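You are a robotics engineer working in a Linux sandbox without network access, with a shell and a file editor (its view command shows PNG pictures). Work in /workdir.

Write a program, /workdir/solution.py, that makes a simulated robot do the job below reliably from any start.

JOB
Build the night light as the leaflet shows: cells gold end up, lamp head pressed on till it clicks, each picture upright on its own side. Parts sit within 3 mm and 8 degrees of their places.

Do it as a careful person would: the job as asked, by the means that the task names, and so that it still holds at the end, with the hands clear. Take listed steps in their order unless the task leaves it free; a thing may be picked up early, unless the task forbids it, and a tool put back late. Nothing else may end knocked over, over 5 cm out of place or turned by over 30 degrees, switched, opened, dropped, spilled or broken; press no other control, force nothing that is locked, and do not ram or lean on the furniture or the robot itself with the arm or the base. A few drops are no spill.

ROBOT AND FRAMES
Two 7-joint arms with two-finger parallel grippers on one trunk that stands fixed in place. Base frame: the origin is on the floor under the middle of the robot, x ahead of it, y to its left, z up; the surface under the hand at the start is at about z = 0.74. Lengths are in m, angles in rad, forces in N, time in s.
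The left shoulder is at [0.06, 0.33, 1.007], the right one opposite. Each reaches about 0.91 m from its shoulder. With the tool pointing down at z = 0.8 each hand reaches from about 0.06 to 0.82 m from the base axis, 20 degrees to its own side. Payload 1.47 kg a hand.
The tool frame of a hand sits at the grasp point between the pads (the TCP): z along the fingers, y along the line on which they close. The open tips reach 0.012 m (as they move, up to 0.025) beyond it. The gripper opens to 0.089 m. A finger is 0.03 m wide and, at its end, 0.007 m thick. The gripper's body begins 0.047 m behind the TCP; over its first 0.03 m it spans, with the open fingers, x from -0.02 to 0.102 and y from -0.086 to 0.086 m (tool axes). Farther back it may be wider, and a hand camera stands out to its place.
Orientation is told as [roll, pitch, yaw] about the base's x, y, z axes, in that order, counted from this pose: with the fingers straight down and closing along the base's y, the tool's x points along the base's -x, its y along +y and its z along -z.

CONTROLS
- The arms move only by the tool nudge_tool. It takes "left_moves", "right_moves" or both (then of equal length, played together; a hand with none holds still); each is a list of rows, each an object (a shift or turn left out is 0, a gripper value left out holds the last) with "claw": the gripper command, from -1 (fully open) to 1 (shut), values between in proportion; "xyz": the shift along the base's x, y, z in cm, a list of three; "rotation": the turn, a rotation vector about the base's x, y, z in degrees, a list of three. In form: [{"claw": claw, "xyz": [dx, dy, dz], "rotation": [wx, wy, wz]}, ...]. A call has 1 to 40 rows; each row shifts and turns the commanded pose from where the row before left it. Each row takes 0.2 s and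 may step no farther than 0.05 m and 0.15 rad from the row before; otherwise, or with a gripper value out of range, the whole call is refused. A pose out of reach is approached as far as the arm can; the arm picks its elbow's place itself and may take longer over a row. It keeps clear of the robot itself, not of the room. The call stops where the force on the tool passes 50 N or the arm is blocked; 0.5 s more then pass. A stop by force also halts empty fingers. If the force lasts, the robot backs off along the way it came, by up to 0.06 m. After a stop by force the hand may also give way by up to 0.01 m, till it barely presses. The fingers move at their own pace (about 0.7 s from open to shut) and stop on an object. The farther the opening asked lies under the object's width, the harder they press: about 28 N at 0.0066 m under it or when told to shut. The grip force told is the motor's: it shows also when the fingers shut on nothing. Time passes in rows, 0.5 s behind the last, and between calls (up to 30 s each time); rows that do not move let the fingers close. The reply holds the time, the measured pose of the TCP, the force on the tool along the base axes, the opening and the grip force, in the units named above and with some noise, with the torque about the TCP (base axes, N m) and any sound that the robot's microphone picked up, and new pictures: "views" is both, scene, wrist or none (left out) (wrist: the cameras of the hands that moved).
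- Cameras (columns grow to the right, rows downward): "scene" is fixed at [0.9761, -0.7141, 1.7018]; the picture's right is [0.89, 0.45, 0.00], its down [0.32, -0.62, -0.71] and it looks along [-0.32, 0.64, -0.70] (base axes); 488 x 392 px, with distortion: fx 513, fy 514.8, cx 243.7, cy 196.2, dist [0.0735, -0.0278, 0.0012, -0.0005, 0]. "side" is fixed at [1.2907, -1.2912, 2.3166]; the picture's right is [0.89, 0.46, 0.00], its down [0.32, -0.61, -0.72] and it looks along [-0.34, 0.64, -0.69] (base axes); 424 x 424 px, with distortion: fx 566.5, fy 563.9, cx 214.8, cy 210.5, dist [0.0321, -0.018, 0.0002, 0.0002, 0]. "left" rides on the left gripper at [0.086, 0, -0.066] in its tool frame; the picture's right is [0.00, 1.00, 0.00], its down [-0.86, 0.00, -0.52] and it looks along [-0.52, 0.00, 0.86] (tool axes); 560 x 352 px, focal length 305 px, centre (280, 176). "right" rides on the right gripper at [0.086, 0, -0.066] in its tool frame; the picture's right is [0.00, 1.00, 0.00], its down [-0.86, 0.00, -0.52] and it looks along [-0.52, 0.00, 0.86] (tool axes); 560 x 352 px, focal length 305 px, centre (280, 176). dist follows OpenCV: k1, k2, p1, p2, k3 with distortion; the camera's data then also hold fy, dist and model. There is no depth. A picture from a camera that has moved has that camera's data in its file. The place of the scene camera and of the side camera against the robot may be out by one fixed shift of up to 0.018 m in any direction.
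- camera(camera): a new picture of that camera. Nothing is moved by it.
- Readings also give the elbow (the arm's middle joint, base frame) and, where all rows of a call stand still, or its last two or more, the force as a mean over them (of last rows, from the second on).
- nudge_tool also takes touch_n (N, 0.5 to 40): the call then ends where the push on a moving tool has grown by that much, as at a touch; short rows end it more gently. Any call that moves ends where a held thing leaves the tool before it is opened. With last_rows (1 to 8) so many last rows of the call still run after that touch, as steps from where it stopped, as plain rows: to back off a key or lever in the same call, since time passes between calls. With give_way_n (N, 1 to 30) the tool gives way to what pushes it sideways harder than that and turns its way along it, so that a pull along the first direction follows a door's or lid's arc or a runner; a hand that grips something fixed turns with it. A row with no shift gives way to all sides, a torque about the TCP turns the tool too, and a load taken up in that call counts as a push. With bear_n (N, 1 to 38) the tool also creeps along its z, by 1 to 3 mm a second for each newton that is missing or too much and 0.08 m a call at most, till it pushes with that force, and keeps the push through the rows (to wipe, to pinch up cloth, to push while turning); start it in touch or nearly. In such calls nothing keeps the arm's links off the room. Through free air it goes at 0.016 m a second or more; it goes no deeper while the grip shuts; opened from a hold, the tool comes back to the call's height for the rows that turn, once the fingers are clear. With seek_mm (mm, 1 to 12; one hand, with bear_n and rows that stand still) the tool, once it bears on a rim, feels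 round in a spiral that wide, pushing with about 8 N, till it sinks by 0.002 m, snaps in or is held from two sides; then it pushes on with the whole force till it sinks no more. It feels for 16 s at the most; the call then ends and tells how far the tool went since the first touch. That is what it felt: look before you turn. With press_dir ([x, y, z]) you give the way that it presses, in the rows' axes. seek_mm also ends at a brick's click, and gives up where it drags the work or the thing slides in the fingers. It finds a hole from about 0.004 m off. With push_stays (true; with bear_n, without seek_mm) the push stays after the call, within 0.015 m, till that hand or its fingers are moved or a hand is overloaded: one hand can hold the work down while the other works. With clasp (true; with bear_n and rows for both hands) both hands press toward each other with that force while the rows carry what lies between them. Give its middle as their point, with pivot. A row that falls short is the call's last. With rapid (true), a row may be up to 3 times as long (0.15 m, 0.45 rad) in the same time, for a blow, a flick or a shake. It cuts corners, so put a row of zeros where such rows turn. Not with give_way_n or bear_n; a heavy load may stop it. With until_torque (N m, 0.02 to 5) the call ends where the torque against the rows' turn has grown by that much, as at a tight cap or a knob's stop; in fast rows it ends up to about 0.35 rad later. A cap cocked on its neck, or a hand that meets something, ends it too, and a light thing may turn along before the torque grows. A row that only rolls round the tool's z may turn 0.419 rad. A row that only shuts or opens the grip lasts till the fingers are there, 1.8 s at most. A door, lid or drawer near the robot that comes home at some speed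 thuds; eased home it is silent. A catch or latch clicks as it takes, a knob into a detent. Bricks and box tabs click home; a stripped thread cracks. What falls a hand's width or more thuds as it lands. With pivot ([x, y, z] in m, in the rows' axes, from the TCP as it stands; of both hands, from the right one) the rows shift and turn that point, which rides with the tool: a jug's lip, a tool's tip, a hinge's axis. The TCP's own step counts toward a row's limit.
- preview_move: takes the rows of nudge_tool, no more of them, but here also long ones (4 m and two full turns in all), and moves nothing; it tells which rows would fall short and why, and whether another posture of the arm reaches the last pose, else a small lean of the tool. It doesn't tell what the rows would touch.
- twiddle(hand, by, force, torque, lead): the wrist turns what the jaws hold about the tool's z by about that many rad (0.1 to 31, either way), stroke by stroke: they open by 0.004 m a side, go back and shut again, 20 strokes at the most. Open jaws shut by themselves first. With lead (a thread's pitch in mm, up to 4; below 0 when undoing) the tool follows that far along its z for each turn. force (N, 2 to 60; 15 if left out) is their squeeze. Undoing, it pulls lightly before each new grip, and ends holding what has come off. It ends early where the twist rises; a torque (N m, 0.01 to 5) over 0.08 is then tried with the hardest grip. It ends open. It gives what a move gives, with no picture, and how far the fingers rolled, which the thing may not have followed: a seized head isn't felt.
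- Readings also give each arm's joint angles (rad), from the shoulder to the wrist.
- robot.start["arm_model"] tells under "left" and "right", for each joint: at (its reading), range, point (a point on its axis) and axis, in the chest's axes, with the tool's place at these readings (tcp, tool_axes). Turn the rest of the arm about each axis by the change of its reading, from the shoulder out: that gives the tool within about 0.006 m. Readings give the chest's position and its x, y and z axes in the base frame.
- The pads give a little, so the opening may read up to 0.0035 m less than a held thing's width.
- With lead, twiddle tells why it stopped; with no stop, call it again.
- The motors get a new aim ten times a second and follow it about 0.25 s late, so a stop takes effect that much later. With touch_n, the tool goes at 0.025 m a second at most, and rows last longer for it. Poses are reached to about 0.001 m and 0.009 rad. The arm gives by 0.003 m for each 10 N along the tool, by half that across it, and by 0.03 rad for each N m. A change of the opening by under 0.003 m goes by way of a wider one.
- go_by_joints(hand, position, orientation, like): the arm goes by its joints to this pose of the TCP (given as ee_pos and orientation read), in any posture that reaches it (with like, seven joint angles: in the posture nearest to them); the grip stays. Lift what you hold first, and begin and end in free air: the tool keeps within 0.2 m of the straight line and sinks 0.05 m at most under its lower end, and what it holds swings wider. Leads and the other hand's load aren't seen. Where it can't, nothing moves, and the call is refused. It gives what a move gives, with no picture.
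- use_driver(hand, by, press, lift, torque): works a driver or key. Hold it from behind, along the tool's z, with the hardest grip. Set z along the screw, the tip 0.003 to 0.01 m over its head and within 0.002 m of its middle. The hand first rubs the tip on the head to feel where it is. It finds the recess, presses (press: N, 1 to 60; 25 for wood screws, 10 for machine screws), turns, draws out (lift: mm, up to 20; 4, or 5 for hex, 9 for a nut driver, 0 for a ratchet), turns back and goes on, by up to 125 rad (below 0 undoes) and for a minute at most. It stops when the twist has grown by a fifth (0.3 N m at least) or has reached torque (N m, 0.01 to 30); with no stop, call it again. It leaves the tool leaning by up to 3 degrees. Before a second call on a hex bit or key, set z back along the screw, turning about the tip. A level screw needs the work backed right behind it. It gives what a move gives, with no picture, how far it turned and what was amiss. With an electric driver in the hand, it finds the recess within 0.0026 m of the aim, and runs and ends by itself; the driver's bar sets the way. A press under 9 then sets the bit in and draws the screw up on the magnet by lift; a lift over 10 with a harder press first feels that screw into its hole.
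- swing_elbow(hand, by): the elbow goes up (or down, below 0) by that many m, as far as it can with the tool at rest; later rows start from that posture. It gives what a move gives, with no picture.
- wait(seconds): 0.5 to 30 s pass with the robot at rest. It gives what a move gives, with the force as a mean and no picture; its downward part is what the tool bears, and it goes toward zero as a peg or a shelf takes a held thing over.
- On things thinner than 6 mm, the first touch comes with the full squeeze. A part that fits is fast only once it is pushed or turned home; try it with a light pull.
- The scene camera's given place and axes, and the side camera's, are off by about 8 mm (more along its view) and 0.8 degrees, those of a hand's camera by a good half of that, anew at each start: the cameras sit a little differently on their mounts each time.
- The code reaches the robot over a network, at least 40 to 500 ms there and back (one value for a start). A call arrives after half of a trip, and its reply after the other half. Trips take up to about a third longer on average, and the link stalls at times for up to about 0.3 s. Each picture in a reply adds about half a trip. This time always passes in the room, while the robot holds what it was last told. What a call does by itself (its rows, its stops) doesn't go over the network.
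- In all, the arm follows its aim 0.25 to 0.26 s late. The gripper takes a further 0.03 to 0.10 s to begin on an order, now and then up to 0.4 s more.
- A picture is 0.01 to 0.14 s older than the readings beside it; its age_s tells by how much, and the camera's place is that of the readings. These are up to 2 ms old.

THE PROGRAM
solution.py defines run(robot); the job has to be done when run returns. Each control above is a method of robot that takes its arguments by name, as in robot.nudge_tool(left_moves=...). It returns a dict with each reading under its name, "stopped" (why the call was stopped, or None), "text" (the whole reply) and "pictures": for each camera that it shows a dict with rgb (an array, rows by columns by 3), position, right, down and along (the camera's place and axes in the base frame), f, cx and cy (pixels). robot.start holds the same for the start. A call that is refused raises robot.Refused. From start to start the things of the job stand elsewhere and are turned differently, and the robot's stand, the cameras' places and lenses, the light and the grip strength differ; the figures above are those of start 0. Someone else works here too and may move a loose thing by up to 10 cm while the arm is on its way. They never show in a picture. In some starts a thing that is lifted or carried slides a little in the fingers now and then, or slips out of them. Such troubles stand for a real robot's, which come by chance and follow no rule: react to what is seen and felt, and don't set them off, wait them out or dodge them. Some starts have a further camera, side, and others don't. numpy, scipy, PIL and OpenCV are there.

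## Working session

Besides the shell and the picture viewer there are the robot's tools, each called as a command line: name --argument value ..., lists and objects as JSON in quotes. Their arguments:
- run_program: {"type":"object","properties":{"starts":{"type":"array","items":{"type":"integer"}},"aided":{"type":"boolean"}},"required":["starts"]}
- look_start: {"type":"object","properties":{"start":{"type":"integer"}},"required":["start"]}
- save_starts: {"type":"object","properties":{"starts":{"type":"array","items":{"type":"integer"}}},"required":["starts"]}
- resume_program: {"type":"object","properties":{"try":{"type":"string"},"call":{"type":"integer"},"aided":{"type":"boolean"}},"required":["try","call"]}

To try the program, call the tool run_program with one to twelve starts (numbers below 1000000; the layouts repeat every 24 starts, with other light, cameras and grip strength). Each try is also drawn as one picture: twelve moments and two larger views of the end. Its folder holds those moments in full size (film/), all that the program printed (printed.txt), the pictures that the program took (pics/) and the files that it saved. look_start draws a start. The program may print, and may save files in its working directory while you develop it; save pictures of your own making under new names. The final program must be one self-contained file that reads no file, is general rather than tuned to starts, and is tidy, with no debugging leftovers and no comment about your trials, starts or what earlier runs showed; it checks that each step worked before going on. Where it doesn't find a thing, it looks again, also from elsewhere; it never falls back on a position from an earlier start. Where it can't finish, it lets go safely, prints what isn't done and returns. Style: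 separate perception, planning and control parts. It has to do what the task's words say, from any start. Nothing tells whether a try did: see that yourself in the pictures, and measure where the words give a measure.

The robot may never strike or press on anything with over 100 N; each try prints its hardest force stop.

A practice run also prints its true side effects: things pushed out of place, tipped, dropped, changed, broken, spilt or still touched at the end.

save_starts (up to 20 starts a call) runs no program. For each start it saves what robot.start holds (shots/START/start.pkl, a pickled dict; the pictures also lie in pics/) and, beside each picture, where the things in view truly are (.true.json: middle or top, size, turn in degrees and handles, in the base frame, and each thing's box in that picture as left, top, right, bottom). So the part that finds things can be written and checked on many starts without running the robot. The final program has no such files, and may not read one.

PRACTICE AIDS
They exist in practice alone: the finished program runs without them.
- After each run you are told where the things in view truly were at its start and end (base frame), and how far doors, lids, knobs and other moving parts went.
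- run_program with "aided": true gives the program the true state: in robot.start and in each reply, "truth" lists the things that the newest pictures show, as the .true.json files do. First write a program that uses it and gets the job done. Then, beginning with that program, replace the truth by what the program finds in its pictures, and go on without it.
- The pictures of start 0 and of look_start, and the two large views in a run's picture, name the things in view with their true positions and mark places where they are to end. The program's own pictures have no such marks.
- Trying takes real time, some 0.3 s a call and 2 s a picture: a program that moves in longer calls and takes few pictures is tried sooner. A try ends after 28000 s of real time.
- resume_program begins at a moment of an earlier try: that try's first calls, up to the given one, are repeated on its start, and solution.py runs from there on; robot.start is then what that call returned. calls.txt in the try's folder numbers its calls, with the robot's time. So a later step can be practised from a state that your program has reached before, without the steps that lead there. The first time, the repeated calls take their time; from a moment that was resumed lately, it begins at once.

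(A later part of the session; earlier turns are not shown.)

```bash
cd /workdir && ls src tmp runs && wc -l src/* && cat build.sh
```

```text
runs:
003_start2
004_start0
005_start2
006_start2
007_start13
007_start19
008_start0
008_start12
008_start13
008_start15
008_start17
008_start20
008_start23
008_start3
008_start7
008_start9
009_start2
010_start0
010_start2
011_start0
011_start2
011_start20
011_start7
012_start100
012_start101
012_start102
012_start103
013_start104
013_start105
013_start106
013_start107
013_start108
013_start109
013_start110
013_start111
013_start112
013_start113
013_start114
013_start115
014_start116
014_start117
014_start118
014_start119
015_start120
015_start121
015_start122
015_start123
015_start124
015_start125
015_start126
015_start127
016_start120
016_start121
016_start122
016_start123
016_start124
016_start125
016_start127
016_start128
017_start128
018_start129
018_start130
018_start131
018_start132
018_start133
018_start134
018_start135
018_start136

src:
a_head.py
b_kit.py
c_see.py
d_arm.py
e_plan.py
f_hand.py
g_move.py
h_job.py
i_run.py

tmp:
base.py
bench.py
dev.py
dry.py
exp1.py
exp2.py
fall.py
fit0.py
harness.py
kin.py
lg.sh
m.png
m0.png
m1.png
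m4.py
mont.py
o1.txt
o2.txt
pan.pkl
pl.py
rect.py
replay.py
resume.py
show.py
stress.py
stress2.py
surv.py
surv_fit.pkl
sv
sv.py
t1.py
t10.py
t11.py
t12.py
t13.py
t14.py
t15.py
t16.py
t17.py
t18.py
t19.py
t2.py
t20.py
t21.py
t22.py
t23.py
t24.py
t25.py
t26.py
t27.py
t3.py
t4.py
t5.py
t6.py
t7.py
t8.py
t9.py
truth.py
x0.pkl
   101 src/a_head.py
   401 src/b_kit.py
   645 src/c_see.py
    80 src/d_arm.py
   258 src/e_plan.py
   157 src/f_hand.py
   213 src/g_move.py
   412 src/h_job.py
    12 src/i_run.py
  2279 total
#!/bin/bash
# build.sh [extra files]: concatenates the source into solution.py
cd /workdir; cat src/[a-z]_*.py "$@" > solution.py; python3 -m py_compile solution.py && wc -l solution.py
```

```bash
cd /workdir && cat src/a_head.py src/b_kit.py
```

```text
"""Builds the night light kit as its leaflet shows.

The file has five parts: geometry, the kit's shapes, perception (finding the
parts in the hand cameras' pictures), planning (arm, grasp and path) and
control (moves, grips and the steps of the job).
"""
import collections
import contextlib
import functools
import itertools

import cv2
import numpy as np
from scipy.ndimage import distance_transform_edt
from scipy.spatial import cKDTree
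from scipy.spatial.transform import Rotation

MM = 0.001
HANDS = ("left", "right")
X, Y, Z = np.eye(3)


# ----------------------------------------------------------------------------
# Geometry: poses are 4 x 4 matrices
# ----------------------------------------------------------------------------

def pose(position=(0, 0, 0), rotation=None):
    T = np.eye(4)
    T[:3, 3] = position
    if rotation is not None:
        T[:3, :3] = rotation
    return T


def turn(vector):
    return cv2.Rodrigues(np.asarray(vector, float))[0]


def turn_vector(R):
    return Rotation.from_matrix(R).as_rotvec()


def upright(x, y, z, yaw=0.0):
    return pose((x, y, z), turn(Z * yaw))


def about(point, vector):
    """The turn about an axis through that point."""
    R = turn(vector)
    return pose(point - R @ point, R)


def inverse(T):
    return pose(-T[:3, :3].T @ T[:3, 3], T[:3, :3].T)


def rigid(T):
    """The pose without the rounding errors that it has gathered."""
    return None if T is None else pose(T[:3, 3], Rotation.from_matrix(T[:3, :3]).as_matrix())


def apply(T, points):
    return np.asarray(points) @ T[:3, :3].T + T[:3, 3]


def shifted(T, shift):
    T = T.copy()
    T[..., :3, 3] += shift
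    return T


def yaw_of(T):
    return np.arctan2(T[1, 0] - T[0, 1], T[0, 0] + T[1, 1])


def lean_of(T):
    return np.arccos(np.clip(T[2, 2], -1, 1))


def x_upwards(T):
    """The pose turned about its own z till its x points up as far as it can."""
    return T @ upright(0, 0, 0, np.arctan2(T[2, 1], T[2, 0]))


def levelled(T, point):
    """The pose turned about a point of its own till its most upright axis is vertical."""
    up = max(np.vstack([T[:3, :3].T, -T[:3, :3].T]), key=lambda axis: axis[2])
    return about(apply(T, point), unit(np.cross(up, Z)) * np.arccos(min(up[2], 1))) @ T


def wrap(angle, period=2 * np.pi):
    return (angle + period / 2) % period - period / 2


def unit(v):
    return v / np.maximum(np.linalg.norm(v, axis=-1, keepdims=True), 1e-12)


def norm(v):
    return np.linalg.norm(v, axis=-1)


# ----------------------------------------------------------------------------
# The kit: shapes (in mm, origin at the foot) and the places of its parts
# ----------------------------------------------------------------------------

TABLE = 0.74                # each hand's height error against it is measured
CORNERS = ((-1, -1), (1, -1), (1, 1), (-1, 1))
NO_SOLIDS = np.zeros(0, [("frame", float, (4, 4)), ("half", float, 3), ("round", bool)])


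class Shape:
    """Solids that hide and obstruct, edges to fit, and coloured spots to search for."""

    def __init__(self, period=2 * np.pi):
        self.period = period    # turn about z after which it looks the same; 0 if round
        self.solids, self.hulls, self.spots = NO_SOLIDS, [], []
        self.motif = np.zeros((0, 3))   # points of another colour, which tell one end from the other
        self.points, self.tangents = np.zeros((0, 3)), np.zeros((0, 3))

    def box(self, xs, ys, zs, slope=0.0, is_round=False):
        low, high = np.array([xs, ys, zs], float).T * MM
        frame = pose(rotation=turn(X * slope)) @ pose((low + high) / 2)
        self.solids = np.append(self.solids, np.array((frame, np.abs(high - low) / 2, is_round), NO_SOLIDS.dtype))

    def cylinder(self, radius, zs):
        self.box((-radius, radius), (-radius, radius), zs, is_round=True)

    def edge(self, points, tangents):
        self.points = np.vstack([self.points, np.asarray(points) * MM])
        self.tangents = np.vstack([self.tangents, unit(tangents)])

    def line(self, a, b, spacing=3.0):
        a, b = np.array(a, float), np.array(b, float)
        count = max(2, int(round(norm(b - a) / spacing)))
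        self.edge(a + np.outer((np.arange(count) + 0.5) / count, b - a), np.tile(b - a, (count, 1)))

    def rectangle(self, x, y, half_x, half_y, z, trim, spacing=3.0):
        for side in (-1, 1):
            self.line((x - half_x + trim, y + side * half_y, z), (x + half_x - trim, y + side * half_y, z), spacing)
            self.line((x + side * half_x, y - half_y + trim, z), (x + side * half_x, y + half_y - trim, z), spacing)

    def circle(self, x, y, radius, z, count):
        points = ring(radius, z, count)
        self.edge(points + (x, y, 0), np.cross(Z, points))

    def outline(self, points):
        """A convex piece that is known by its outline."""
        self.hulls.append(np.asarray(points, float) * MM)

    def turned(self, profile):
        self.outline(np.vstack([ring(radius, z, 48) for radius, z in profile]))

    def spot(self, colour, points):
        self.spots.append((colour, np.asarray(points, float).reshape(-1, 3) * MM))

    def at(self, T):
        return placed(self.solids, T)

    def middle(self):
        return (self.surface.min(0) + self.surface.max(0)) / 2

    def surface(self):
        points = []
        for frame, half, is_round in self.solids:
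            spacing = 4 * MM if half.max() < 0.1 else 12 * MM
            cloud = grid(*[np.linspace(-1, 1, 2 * int(h / spacing) + 3) for h in half])
            cloud = cloud[np.abs(cloud).max(1) == 1]
            if is_round:
                cloud[:, :2] = unit(cloud[:, :2]) * np.abs(cloud[:, :2]).max(1, keepdims=True)
            points.append(apply(frame, cloud * half))
        return np.vstack(points)


def placed(solids, T):
    solids = solids.copy()
    solids["frame"] = T @ solids["frame"]
    return solids


def on_table(shape, T):
    """The pose raised or lowered till the shape touches the table."""
    return shifted(T, Z * (TABLE - apply(T, shape.surface)[:, 2].min()))


def symmetries(shape):
    """The turns about z that leave a shape looking the same."""
    return np.array([upright(0, 0, 0, yaw) for yaw in np.arange(0, 6.28, shape.period or np.pi / 12)])


def ring(radius, z, count):
    angles = np.arange(count) * 2 * np.pi / count
    return np.c_[radius * np.cos(angles), radius * np.sin(angles), np.full(count, float(z))]


def grid(xs, ys, zs):
    return np.array(list(itertools.product(xs, ys, zs)), float)


def border(half_x, half_y, z, count=4):
    along = np.linspace(-1, 1, count)
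    return np.unique(np.vstack([grid(along, (-1, 1), [1]), grid((-1, 1), along, [1])]), axis=0) * (half_x, half_y, z)


def base_shape():
    s = Shape(np.pi / 2)
    s.box((-61, 61), (-61, 61), (0, 20))
    s.cylinder(23, (20, 30))
    s.cylinder(18.5, (30, 38))
    s.rectangle(0, 0, 61, 61, 20, 8, 4)
    for a, b in CORNERS:
        s.rectangle(47 * a, 47 * b, 5.8, 5.8, 20, 1.5, 2)
    for a in (-1, 1):
        s.circle(8.6 * a, 0, 7.5, 38, 20)
    s.spot("walnut", np.vstack([grid((-30, 0, 30), (-53, 53), [20]), grid((-53, 53), (-30, 0, 30), [20]),
                                border(35, 35, 20, 3)]))
    s.spot("black", ring(11, 38, 8))
    s.spot("table", border(75, 75, 8))
    return s


def tray_shape():
    s = Shape()
    s.box((-60, 60), (-80, 80), (0, 18))
    s.rectangle(0, 0, 60, 80, 18, 10, 4)
    s.spot("beech", np.vstack([border(52, 72, 18, 5), grid([0], (-55, -28, 0, 28, 55), [18])]))
    s.spot("table", border(74, 94, 8))
    return s


def rack_shape():
    s = Shape(np.pi)
    s.box((-55, 55), (-80, 80), (0, 30))
    s.rectangle(0, 0, 55, 80, 30, 10, 4)
    s.spot("beech", border(48, 73, 30, 5))
    s.spot("table", border(70, 95, 10))
    return s


def cell_shape():
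    s = Shape(0)
    s.cylinder(7, (0, 48.5))
    s.turned([(6.6, 0), (7.1, 0.7), (7.1, 47.8), (6.7, 48.5)])
    s.turned([(2.5, 48.5), (2.5, 50)])
    s.circle(0, 0, 7.1, 32.2, 20)
    s.circle(0, 0, 6.8, 48.5, 20)
    s.spot("gold", np.vstack([ring(4, 46, 3), grid([0], [0], (36, 40, 44))]))
    s.spot("black", grid([0], [0], (4, 12, 20, 27)))
    return s


def post_shape():
    """Origin at the shoulder over the tenon; the grooves face +x and +y."""
    s, half = Shape(), 8.8
    s.box((-9, 9), (-9, 9), (0, 110))
    s.box((-5, 5), (-5, 5), (-13, 0))
    s.cylinder(3.8, (110, 119))
    s.turned([(3.4, 110.3), (3.4, 116.8), (2, 119)])
    s.rectangle(0, 0, 5, 5, -12.5, 1, 1.3)
    for a, b in CORNERS:
        s.line((a * half, b * half, 2), (a * half, b * half, 108), 6)
    for order, side in itertools.product(([0, 1, 2], [1, 0, 2]), (-1, 1)):
        for ends, spacing in ((((half, 2.15, 8), (half, 2.15, 108)), 8), (((half, 3, 110), (half, 8, 110)), 1.5),
                              (((-half, 0, 110), (-half, 8, 110)), 1.5), (((half, 6, 0), (half, 8, 0)), 1),
                              (((-half, 6, 0), (-half, 8, 0)), 1)):
            s.line(*(np.array(ends) * (1, side, 1))[:, order], spacing)
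    s.spot("walnut", np.vstack([border(6, 6, 107, 2), grid([0], [0], range(-6, 100, 17))]))
    s.spot("beech", (0, 0, 117))
    return s


def panel_shape(colour, motif=()):
    s = Shape(np.pi)
    s.motif = np.array([(a * x, b * 1.5, z) for x, z in motif for a, b in CORNERS]).reshape(-1, 3) * MM
    s.box((-42, 42), (-1.5, 1.5), (0, 109))
    s.outline(grid((-42, 42), (-1.5, 1.5), (0, 109)))
    for x, z in itertools.product((-42, 42), (0, 109)):
        s.line((x, -1.1, z), (x, 1.1, z), 0.5)
    s.spot(colour, np.vstack([grid((-34, -17, 0, 17, 34), [0], (6, 95, 104)), grid((-36, 36), [0], (30, 55, 80))]))
    return s


def lamp_shape():
    s = Shape(0)
    s.cylinder(23, (0, 63))
    s.turned([(22.9, 0), (22.9, 50.4), (20, 58.1), (14, 62)])
    s.spot("milk", np.vstack([ring(13, 58, 8), [(0, 0, 60)], ring(10, 35, 4)]))
    s.spot("table", ring(38, 35, 12))
    return s


def frame_shape():
    s = Shape(np.pi / 2)
    for side in (-1, 1):
        s.box((-61, 61), (30 * side, 61 * side), (0, 11))
        s.box((30 * side, 61 * side), (-30, 30), (0, 11))
    s.rectangle(0, 0, 61, 61, 11, 8, 4)
    s.rectangle(0, 0, 30, 30, 11, 3, 3)
    for a, b in CORNERS:
        s.circle(47 * a, 47 * b, 4, 11, 10)
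    s.spot("walnut", np.vstack([grid((-30, 0, 30), (-53, -38, 38, 53), [11]),
                                grid((-53, -38, 38, 53), (-30, 0, 30), [11])]))
    s.spot("table", np.vstack([border(18, 18, 5, 3), border(73, 73, 5, 3)]))
    return s


def roof_shape():
    s = Shape(np.pi / 2)
    s.box((-42, 42), (-42, 42), (10, 14))
    s.box((-29, 29), (-29, 29), (0, 20))
    s.box((-17, 17), (-17, 17), (20, 28))
    s.cylinder(8.7, (28, 47))
    s.outline(np.vstack([grid((-42, 42), (-42, 42), (10.4, 13.1)), grid((-10, 10), (-10, 10), [30])]))
    s.turned([(8.7, 30.3), (8.7, 45), (7.2, 46.5)])
    s.rectangle(0, 0, 29, 29, 0, 4)
    s.motif = ring(4, 47, 6) * MM
    s.spot("red", np.vstack([border(36, 36, 16), border(25, 25, 22, 3)]))
    s.spot("gold", ring(2.5, 46, 3))
    s.spot("table", border(52, 52, 6))
    return s


def leaflet_shape():
    """Origin at the middle of its front edge."""
    s, slope = Shape(), np.radians(60)
    sheet = turn(X * slope).T
    s.box((-212, 212), (0, 307), (-12, 0), slope=slope)
    s.box((-212, 212), (120, 200), (0, 180))
    for a, b in (((-210, 0), (210, 0)), ((-210, 0), (-210, 305)), ((210, 0), (210, 305)), ((-210, 305), (210, 305))):
        s.line((*a, 0) @ sheet, (*b, 0) @ sheet, 12)
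    for side in (-1, 1):
        s.line((102 + 34 * side, 20, 0) @ sheet, (102 + 34 * side, 80, 0) @ sheet, 5)
        s.line((72, 50 + 34 * side, 0) @ sheet, (132, 50 + 34 * side, 0) @ sheet, 5)
    s.spot("print", np.vstack([grid((84, 120), (32, 50, 68), [0]), grid((-120, -103, -86), (45, 70), [0]),
                               grid((-175, -152, -130), [218], [0])]) @ sheet)
    s.spot("paper", np.vstack([grid((-185, -155, -50, 0, 50, 155, 185), (25, 70), [0]),
                               grid((-105, 0, 105), (130, 230), [0])]) @ sheet)
    return s


def seat(x, y, z, quarters=0):
    return upright(x * MM, y * MM, z * MM, quarters * np.pi / 2)


PANEL_COLOURS = {"star": "yellow", "cloud": "green", "moon": "blue", "cat": "pink"}
PANEL_MOTIFS = {"star": ((0, 72), (10, 68), (20, 28)), "cloud": ((8, 72), (20, 63)),
                "moon": ((0, 34), (4, 35)), "cat": ((22, 76), (2, 32))}

# Where the holders keep the parts.
TRAY_CELLS = [seat(x, -55, 6) for x in (-30, 30)]
TRAY_POSTS = [seat(-30, 0, 19), seat(30, 0, 19), seat(-30, 55, 19, -1), seat(30, 55, 19, 1)]
RACK_SLOTS = [seat(0, y, 6) for y in (-60, -20, 20, 60)]

# Where the leaflet puts them on the base, whose red tab points to -y.
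BASE_TAB = grid((-6, 0, 6), [-63.3], [13]) * MM
CELL_PLACES = [seat(x, 0, 20) for x in (-8.6, 8.6)]
LAMP_PLACE = seat(0, 0, 30)
POST_PLACES = [seat(47 * a, 47 * b, 20, k) for k, (a, b) in enumerate(CORNERS)]
PANEL_PLACES = {"star": seat(-47, 0, 20, 3), "cloud": seat(0, 47, 20, 2),
                "moon": seat(47, 0, 20, 1), "cat": seat(0, -47, 20, 0)}
FRAME_PLACE = seat(0, 0, 130)
ROOF_PLACE = seat(0, 0, 131)


class Thing:
    """A body in the room. With a parent it rides on that, at the pose local."""

    def __init__(self, name, shape, local=None, parent=None):
        self.name, self.shape = name, shape
        self.kind = name.split()[-1]
        self.parent, self.children, self.last_seen = None, [], None
        self.attach(parent, local)

    def attach(self, parent, local):
        if self.parent:
            self.parent.children.remove(self)
        self.parent, self.local = parent, rigid(local)
        if parent:
            parent.children.append(self)

    def lose(self):
        if self.pose is not None:
            self.last_seen = self.pose
        self.attach(None, None)

    @property
    def pose(self):
        if self.parent is None:
            return self.local
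        return None if self.parent.pose is None else self.parent.pose @ self.local

    @pose.setter
    def pose(self, T):
        self.local = rigid(T if self.parent is None else inverse(self.parent.pose) @ T)

    @property
    def middle(self):
        return apply(self.pose, self.shape.middle)

    @property
    def root(self):
        return self.parent.root if self.parent else self

    def family(self):
        """Itself and all that rides on it, each with its pose relative to it."""
        members = [(self, np.eye(4))]
        for child in self.children:
            members += [(thing, child.local @ T) for thing, T in child.family()]
        return members

    def solids(self):
        return self.shape.at(self.pose)

    def top(self):
        return max(apply(thing.pose, thing.shape.surface)[:, 2].max() for thing, _ in self.family())


def solids_of(things):
    return np.concatenate([NO_SOLIDS] + [thing.solids() for thing in things], dtype=NO_SOLIDS.dtype)


class Kit:
    """All things of the job. A pose of None means not found yet."""

    def __init__(self):
        self.base = Thing("base", base_shape())
        self.tray = Thing("post holder", tray_shape())
        self.rack = Thing("panel holder", rack_shape())
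        self.lamp = Thing("lamp", lamp_shape())
        self.frame = Thing("top frame", frame_shape())
        self.roof = Thing("roof", roof_shape())
        self.leaflet = Thing("leaflet", leaflet_shape())
        self.cells = [Thing("cell", cell_shape(), T, self.tray) for T in TRAY_CELLS]
        self.posts = [Thing("post", post_shape(), T, self.tray) for T in TRAY_POSTS]
        self.panels = {name: Thing(name + " panel", panel_shape("picture"), T, self.rack)
                       for name, T in zip(PANEL_COLOURS, RACK_SLOTS)}
        self.loose = [self.base, self.tray, self.rack, self.frame, self.roof, self.lamp, self.leaflet]
        self.parts = self.cells + [self.lamp] + self.posts + list(self.panels.values()) + [self.frame, self.roof]
        self.things = [self.base, self.tray, self.rack, self.leaflet] + self.parts

    def known(self):
        return [thing for thing in self.things if thing.pose is not None]

    def places_of(self, part):
        """The vacant places that suit a part, on the base and in its holder, each as the holder and a pose on that."""
        places = [(self.base, T) for parts, places in self.steps() for other, T in zip(parts, places) if other.name == part.name]
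        places += {"cell": [(self.tray, T) for T in TRAY_CELLS], "panel": [(self.rack, T) for T in RACK_SLOTS],
                   "post": [(self.tray, T @ seat(0, 0, 0, k)) for T in TRAY_POSTS for k in range(4)]}.get(part.kind, [])
        feet = np.array([other.pose[:3, 3] for other in self.known() if other.kind == part.kind and other is not part])
        return [(holder, T) for holder, T in places if np.all(norm(feet.reshape(-1, 3) - (holder.pose @ T)[:3, 3]) > 8 * MM)]

    def missing(self):
        """For each step that is not done, the parts that are not on the base."""
        steps = [[part for part in parts if part.parent is not self.base] for parts, _ in self.steps()]
        return [parts for parts in steps if parts]

    def steps(self):
        """The leaflet's steps, each with its parts and their places on the base."""
        panels, places = [self.panels[name] for name in PANEL_PLACES], list(PANEL_PLACES.values())
        return [(self.cells, CELL_PLACES), ([self.lamp], [LAMP_PLACE]), (self.posts, POST_PLACES),
                (panels[:2], places[:2]), (panels[2:], places[2:]),
                ([self.frame], [FRAME_PLACE]), ([self.roof], [ROOF_PLACE])]


def finger_reach(gap):
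    """How far the fingertips stand out beyond the TCP at this opening."""
    return np.interp(gap, (0, 0.02, 0.044, 0.067, 0.089), (0.025, 0.0248, 0.023, 0.0187, 0.012))


@functools.cache
def finger_shape(gap, opening=None):
    """The fingers in the tool frame; with an opening, the room that they take from gap up to that."""
    s, tip, inner, outer = Shape(), finger_reach(gap) / MM, gap / 2 / MM, (opening or gap) / 2 / MM
    for side in (-1, 1):
        s.box((-15.5, 15.5), (side * inner, side * (outer + 6.5)), (tip - 48, tip))
        s.box((-11, 11), (side * inner, side * (outer + 13)), (tip - 38, tip - 12))
        s.box((-14, 14), (side * inner, side * (outer + 21)), (tip - 56, tip - 37))
    return s


@functools.cache
def jaws_shape(gap):
    """The room between the fingers, in the tool frame."""
    s, tip = Shape(), finger_reach(gap) / MM
    s.box((-15.5, 15.5), (-gap / 2 / MM, gap / 2 / MM), (tip - 48, tip))
    return s


@functools.cache
def hand_shape(gap):
    """The hand without its fingers, in the tool frame."""
    s, link = Shape(), 52 + 34 * gap / 0.089
    s.box((-20, 29), (-50, 50), (-80, -44))
    s.box((-31, 35), (-50, 50), (-147, -80))
    s.cylinder(42, (-290, -147))
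    s.box((-8, 8), (-link, link), (-86, -32))
    s.box((69, 111), (-14, 14), (-98, -58))
    s.box((35, 80), (-6, 6), (-124, -88))
    s.box((-58, -31), (-26, 26), (-119, -76))
    return s
```

```bash
cd /workdir && sed -n 1,330p src/c_see.py
```

```text
# ----------------------------------------------------------------------------
# Perception
# ----------------------------------------------------------------------------

CAMERA_MOUNT = pose((0.0863, 0, -0.066), np.array([[0, 1, 0], [-0.8557, 0, -0.5174], [-0.5174, 0, 0.8557]]).T)

# Mean and spread of log(G), log(R/G) and log(B/G), each against the table's.
COLOURS = {
    "table": [((-0.12, 0.005, -0.008), (0.26, 0.025, 0.025))],
    "paper": [((-0.08, 0.07, -0.07), (0.2, 0.035, 0.03))],
    "milk": [((0.25, 0.1, -0.1), (0.2, 0.04, 0.04))],
    "walnut": [((-0.8, 0.34, -0.235), (0.24, 0.06, 0.06))],
    "beech": [((-0.27, 0.26, -0.295), (0.27, 0.04, 0.05))],
    "black": [((-1.6, 0.08, -0.01), (0.65, 0.09, 0.07))],
    "red": [((-0.95, 0.82, -0.12), (0.3, 0.15, 0.08)), ((-0.35, 0.48, -0.02), (0.3, 0.14, 0.06))],
    "print": [((-1.35, 0.65, -0.17), (0.35, 0.25, 0.1))],
    "gold": [((-0.15, 0.28, -0.8), (0.42, 0.07, 0.22)), ((-0.6, 0.35, -1.25), (0.4, 0.07, 0.25))],
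    "yellow": [((-0.05, 0.19, -0.6), (0.35, 0.04, 0.1))],
    "green": [((-0.25, -0.25, -0.21), (0.4, 0.06, 0.05))],
    "blue": [((-0.65, -0.17, 0.38), (0.35, 0.08, 0.08))],
    "pink": [((-0.17, 0.32, -0.01), (0.35, 0.06, 0.06))],
}
COLOURS["picture"] = [model for colour in PANEL_COLOURS.values() for model in COLOURS[colour]]

FOUND = 0.55        # the confidence that a search has to reach
MADE_OUT = 0.66     # the same for a part that may lie in any way
IN_PLACE = 0.62     # the support that a thing has where it is thought to be


class Camera:
    """What is learnt about a hand camera: how it sits on its mount, and how its arm's readings are off."""

    def __init__(self):
        self.error = np.zeros(9)    # shift and turn on the mount, shift in the room
        self.calibrated = False

    @property
    def offset(self):
        return self.error[6:]


class View:
    """One picture of a hand camera."""

    def __init__(self, picture, camera, gap, load=()):
        axes = np.c_[picture["right"], picture["down"], picture["along"]]
        self.stated = pose(picture["position"], Rotation.from_matrix(axes).as_matrix())
        self.camera, self.finger_shape = camera, finger_shape(gap)
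        self.load = {part: part.shape.at(part.local) for part in load}
        self.focal = picture["f"]
        self.centre = np.array([picture["cx"], picture["cy"]]) - 0.5
        self.image = cv2.GaussianBlur(picture["rgb"].astype(np.float32), (0, 0), 0.6)
        self.size = np.array(self.image.shape[1::-1])
        self.tints, self.level = self.against_table()
        self.cache = {}

    def against_table(self):
        """Colours as logarithms relative to the table, which is the commonest pale grey."""
        log = np.log(cv2.GaussianBlur(self.image, (0, 0), 0.8) + 4)
        tints = np.dstack([log[..., 1], log[..., 0] - log[..., 1], log[..., 2] - log[..., 1]])
        few = tints[::3, ::3].reshape(-1, 3)
        pale = few[(np.abs(few[:, 1]) < 0.17) & (np.abs(few[:, 2]) < 0.17)]
        if len(pale) < 100:
            pale = few
        pale = pale[pale[:, 0] > np.percentile(pale[:, 0], 90) - 0.55]
        grey = np.median(pale, axis=0)
        for _ in range(4):
            cooler = pale[:, 1] - pale[:, 2] < grey[1] - grey[2] + 0.03
            grey = np.median(pale[cooler], axis=0)
        return tints - grey.astype(np.float32), float(np.exp(grey[0]))

    @property
    def pose(self):
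        error = self.camera.error
        return shifted(self.stated @ pose(error[:3], turn(error[3:6])), error[6:])

    @property
    def tool(self):
        return shifted(self.stated @ inverse(CAMERA_MOUNT), self.camera.offset)

    def project(self, points):
        local = apply(inverse(self.pose), points)
        return local[..., :2] / np.maximum(local[..., 2:], 0.01) * self.focal + self.centre

    def inside(self, pixels, margin=3):
        return np.all((pixels > margin) & (pixels < self.size - 1 - margin), axis=-1)

    def fingers(self, but=None):
        """The solids of the fingers and of what they held."""
        held = [solids for part, solids in self.load.items() if part is not but]
        return placed(np.concatenate([self.finger_shape.solids] + held), self.tool)

    def covered(self, solids, grow=2 * MM):
        """For each pixel, 1 if it shows one of the solids."""
        mask = np.zeros(self.size[::-1], np.float32)
        for frame, half, is_round in solids:
            corners = grid(*[(-1, 1)] * 3) if not is_round else np.vstack([ring(1, z, 12) for z in (-1, 1)])
            pixels = self.project(apply(frame, corners * (half + grow)))
            cv2.fillConvexPoly(mask, cv2.convexHull(np.int32(np.clip(pixels, -4000, 4000))), 1)
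        return mask

    def clear(self):
        return 1 - self.covered(self.fingers())

    def distances(self, colour):
        return np.array([(((self.tints - np.float32(mean)) / np.float32(spread)) ** 2).sum(-1)
                         for mean, spread in COLOURS[colour]])

    def likeness(self, colour):
        """For each pixel, from 0 to 1, how well it suits the colour."""
        if colour not in self.cache:
            self.cache[colour] = 1 / (1 + (self.distances(colour).min(0) / 8) ** 2)
        return self.cache[colour]

    def chances(self):
        """For each colour and pixel, the chance that it has this colour and not another one."""
        densities = {}
        for colour in set(COLOURS) - {"picture"}:
            volumes = np.float32([np.prod(spread) for _, spread in COLOURS[colour]])[:, None, None]
            densities[colour] = ((1 + self.distances(colour) / 8) ** -5.5 / np.sqrt(volumes)).max(0)
        total = sum(densities.values()) + 0.04
        return {colour: np.float16(density / total) for colour, density in densities.items()}

    def slopes(self, blur):
        """The structure tensor of the colour image, with gradients relative to the table's brightness."""
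        if blur not in self.cache:
            image = cv2.GaussianBlur(self.image, (0, 0), blur) * (max(blur, 1.0) / self.level)
            gx, gy = (cv2.Sobel(image, cv2.CV_32F, *order, scale=1 / 8) for order in ((1, 0), (0, 1)))
            self.cache[blur] = np.dstack([(gx * gx).sum(-1), (gx * gy).sum(-1), (gy * gy).sum(-1)])
        return self.cache[blur]


def lookup(image, pixels, method=cv2.INTER_LINEAR):
    flat = np.float32(pixels).reshape(-1, 2)
    padded = np.resize(flat, (-(-max(len(flat), 1) // 1024), 1024, 2))
    values = cv2.remap(image, padded, None, method)
    return values.reshape(-1, *image.shape[2:])[:len(flat)].reshape(*pixels.shape[:-1], *image.shape[2:])


def hidden(points, eye, solids, grow):
    """Which points a solid, grown by that much, hides from the eye."""
    if not len(points) or not len(solids):
        return np.zeros(len(points), bool)
    middle = points.mean(0)
    sight, away = middle - eye, solids["frame"][:, :3, 3] - eye
    aside = norm(away - np.outer(np.clip(away @ sight / (sight @ sight), 0, 1), sight))
    solids = solids[aside < norm(solids["half"]) + norm(points - middle).max() + 2 * abs(grow)]
    R, centre, size = solids["frame"][:, :3, :3], solids["frame"][:, None, :3, 3], solids["half"][:, None] + grow
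    start, ray = (points - centre) @ R, (eye - points) @ R
    ray[np.abs(ray) < 1e-9] = 1e-9
    first, second = (-size - start) / ray, (size - start) / ray
    enter, leave = np.minimum(first, second).max(-1), np.maximum(first, second).min(-1)
    start, ray, is_round = start[..., :2], ray[..., :2], solids["round"][:, None]
    a, b = (ray ** 2).sum(-1), (start * ray).sum(-1)
    root = np.sqrt(np.maximum(b * b - a * ((start ** 2).sum(-1) - size[..., 0] ** 2), 0))
    enter = np.where(is_round, np.maximum(enter, (-b - root) / a), enter)
    leave = np.where(is_round, np.minimum(leave, (-b + root) / a), leave)
    return ((leave > np.maximum(enter, 0)) & (enter < 1)).any(0)


def within(points, solids):
    """Which points lie inside a solid."""
    inside = np.zeros(points.shape[:-1], bool)
    for frame, half, is_round in solids:
        near = np.all(np.abs(points - np.float32(frame[:3, 3])) < np.abs(frame[:3, :3]) @ half, axis=-1)
        local = apply(inverse(frame), points[near])
        inside[near] |= np.all(np.abs(local) < half, axis=-1) & (~is_round | (norm(local[:, :2]) < half[0]))
    return inside


def outline_samples(view, corners):
    """Points and directions along the outline of a convex piece as the view sees it."""
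    pixels = view.project(corners)
    order = cv2.convexHull(np.float32(pixels), returnPoints=False)[:, 0]
    order = np.r_[order, order[0]]
    way = np.r_[0, np.cumsum(norm(np.diff(pixels[order], axis=0)))]
    count = int(np.clip(way[-1] / 4, 10, 200))
    at = (np.arange(count) + 0.5) * way[-1] / count
    side = np.searchsorted(way, at) - 1
    a, b = corners[order[side]], corners[order[side + 1]]
    share = (at - way[side]) / (way[side + 1] - way[side])
    near, far = (np.maximum(apply(inverse(view.pose), p)[:, 2], 0.01) for p in (a, b))
    share = share * near / (share * near + (1 - share) * far)
    return a + share[:, None] * (b - a), unit(b - a)


class Eyes:
    """Finds and measures the kit's things in views."""

    def __init__(self, kit):
        self.kit = kit

    # What should be visible

    def in_sight(self, view, thing, points, own=True):
        """Which of the thing's points are in the picture and not hidden."""
        eye = view.pose[:3, 3]
        seen = view.inside(view.project(points))
        others = solids_of(other for other in self.kit.known() if other is not thing)
        ahead = points + unit(eye - points) * 2 * MM
        for solids, grow, start in ((view.fingers(but=thing), 1.5 * MM, points), (others, 0.4 * MM, ahead),
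                                    (thing.solids() if own else NO_SOLIDS, -0.4 * MM, points)):
            seen[seen] = ~hidden(start[seen], eye, solids, grow)
        return seen

    def edges(self, view, thing, family=True):
        """Visible edge points of a thing and the edges' normals in the picture."""
        points, tangents = [np.zeros((0, 3))], [np.zeros((0, 3))]
        for member in [m for m, _ in thing.family()] if family else [thing]:
            T, shape = member.pose, member.shape
            groups = [(apply(T, shape.points), shape.tangents @ T[:3, :3].T, True)]
            groups += [(*outline_samples(view, apply(T, hull)), False) for hull in shape.hulls]
            for p, t, own in groups:
                seen = self.in_sight(view, member, p, own)
                points.append(p[seen])
                tangents.append(t[seen])
        points, tangents = np.vstack(points), np.vstack(tangents)
        along = unit(view.project(points + tangents * 1e-4) - view.project(points))
        return points, np.c_[along[:, 1], -along[:, 0]]

    # What the pictures show there

    @staticmethod
    def measure(view, points, normals, reach):
        """For each edge point, how many pixels along its normal the picture's edge lies, and how strong that is."""
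        steps = np.arange(-np.ceil(reach) - 1, np.ceil(reach) + 1.01, 0.5)
        line = view.project(points)[:, None] + normals[:, None] * steps[:, None]
        along = np.c_[-normals[:, 1], normals[:, 0]][:, None]
        profile = sum(lookup(view.image, line + k * along, cv2.INTER_CUBIC) for k in (-1, 0, 1)) / 3
        slope = norm(profile[:, 2:] - profile[:, :-2]) / view.level
        before, here, after = slope[:, :-2], slope[:, 1:-1], slope[:, 2:]
        steps = steps[2:-2]
        merit = np.where((here >= before) & (here > after), np.sqrt(here) * np.exp(-0.5 * (steps / reach) ** 2), 0)
        pick = np.arange(len(points)), merit.argmax(1)
        fine = 0.25 * (before[pick] - after[pick]) / np.minimum(before[pick] - 2 * here[pick] + after[pick], -1e-6)
        return steps[pick[1]] + np.clip(fine, -0.3, 0.3), np.where(merit[pick] > 0, here[pick], 0)

    def support(self, views, thing, slack=None):
        """The share of the visible edge that the pictures confirm, and the number of points."""
        good = count = 0
        for view in views:
            points, normals = self.edges(view, thing)
            shift, strength = self.measure(view, points, normals, 2)
            close = np.abs(shift) < (slack or (1.1 if view.camera.calibrated else 2.5))
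            good += np.sum(close * np.clip(strength / 0.05 - 0.4, 0, 1))
            count += len(points)
        return good / max(count, 1), count

    def colour_match(self, views, thing, colour=None):
        """How well the thing's own spots have their colour (or the one given); None if they are out of sight."""
        values = []
        for view in views:
            for own_colour, points in thing.shape.spots:
                if own_colour != "table":
                    points = apply(thing.pose, points)
                    points = points[self.in_sight(view, thing, points, own=False)]
                    values += list(lookup(view.likeness(colour or own_colour), view.project(points)))
        return float(np.mean(values)) if len(values) >= 3 else None

    def plainness(self, views, thing):
        """How much of the thing's main colour the views show where its motif should be."""
        motif, values = apply(thing.pose, thing.shape.motif), []
        for view in views:
            pixels = view.project(motif[self.in_sight(view, thing, motif)])
            values += list(lookup(view.likeness(thing.shape.spots[0][0]), pixels))
        return np.mean(values or 0)

    # Fitting

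    def scan(self, views, thing, frame, spans, blur, caution=0.001):
        """Moves the thing to the best of a grid of shifts and turns, given in that frame.

        caution: how many edge points each millimetre or degree of change has to gain.
        """
        trials = np.array(list(itertools.product(*spans)), float)
        turns = Rotation.from_rotvec(trials[:, 3:]).as_matrix().astype(np.float32)
        score = np.zeros(len(trials))
        for view in views:
            points, normals = self.edges(view, thing)
            thin = slice(None, None, len(points) // 250 + 1)
            local, (nx, ny) = np.float32(apply(inverse(frame), points[thin])), np.float32(normals[thin].T)
            moved = local @ turns.transpose(0, 2, 1) + np.float32(trials[:, None, :3])
            xx, xy, yy = np.moveaxis(lookup(view.slopes(blur), view.project(apply(frame, moved))), -1, 0)
            across = np.maximum(xx * nx * nx + 2 * xy * nx * ny + yy * ny * ny, 0)
            slope = np.sqrt(across) * across / (xx + yy + 1e-9)
            score += (slope / (slope + 0.04)).sum(1) * (len(points) / max(len(local), 1))
        best = trials[np.argmax(score - caution * (norm(trials[:, :3]) / MM + np.degrees(norm(trials[:, 3:]))))]
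        thing.pose = frame @ pose(best[:3], turn(best[3:])) @ inverse(frame) @ thing.pose

    def fit(self, views, priors, cameras=None, reaches=(3, 2, 1.5, 1.5), sightings=None):
        """Least-squares fit of things' poses (and cameras' errors) to the edges in the views.

        priors: for each thing its likeliest pose, a frame, and six spreads of shift and turn in that frame.
        cameras: for each camera to be calibrated its nine spreads.
        sightings: for pairs of a view and a thing, a pose in the camera's frame to fit to instead of the picture.
        """
        cameras = cameras or {}
        spread = np.maximum(np.concatenate([p[2] for p in priors.values()] + list(cameras.values())), 1e-7)
        first = dict(zip(cameras, range(6 * len(priors), len(spread), 9)))
        for reach in reaches:
            state = []
            for thing, (likeliest, frame, _) in priors.items():
                D = inverse(frame) @ thing.pose @ inverse(likeliest) @ frame
                state += [D[:3, 3], turn_vector(D[:3, :3])]
            state = np.concatenate(state + [camera.error for camera in cameras])
            rows, shifts, trust = [np.zeros((0, len(spread)))], [[]], [[]]
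            for view, (k, (thing, (_, frame, _))) in itertools.product(views, enumerate(priors.items())):
                if sightings is not None and (view, thing) not in sightings:
                    continue
                eye, (points, normals) = view.pose, self.edges(view, thing)
                if sightings is None:
                    shift, strength = self.measure(view, points, normals, reach)
                else:
                    sighted = view.project(apply(eye @ sightings[view, thing] @ inverse(thing.pose), points))
                    shift, strength = ((sighted - view.project(points)) * normals).sum(1), np.ones(len(points))
                local = apply(inverse(eye), points)
                pull = np.c_[normals, -(normals * local[:, :2]).sum(1) / local[:, 2]] * view.focal / local[:, 2:]
                room = pull @ eye[:3, :3].T
                own = room @ frame[:3, :3]
                row = np.zeros((len(points), len(spread)))
                row[:, 6 * k:6 * k + 6] = np.c_[own, np.cross(apply(inverse(frame), points) - state[6 * k:6 * k + 3], own)]
                if view.camera in first:
                    row[:, first[view.camera]:first[view.camera] + 9] = -np.c_[pull, np.cross(local, pull), room]
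                rows.append(row * spread)
                shifts.append(shift)
                trust.append(np.clip(strength / 0.08 - 0.25, 0, 1))
            rows, shifts, trust = np.vstack(rows), np.concatenate(shifts), np.concatenate(trust)
```

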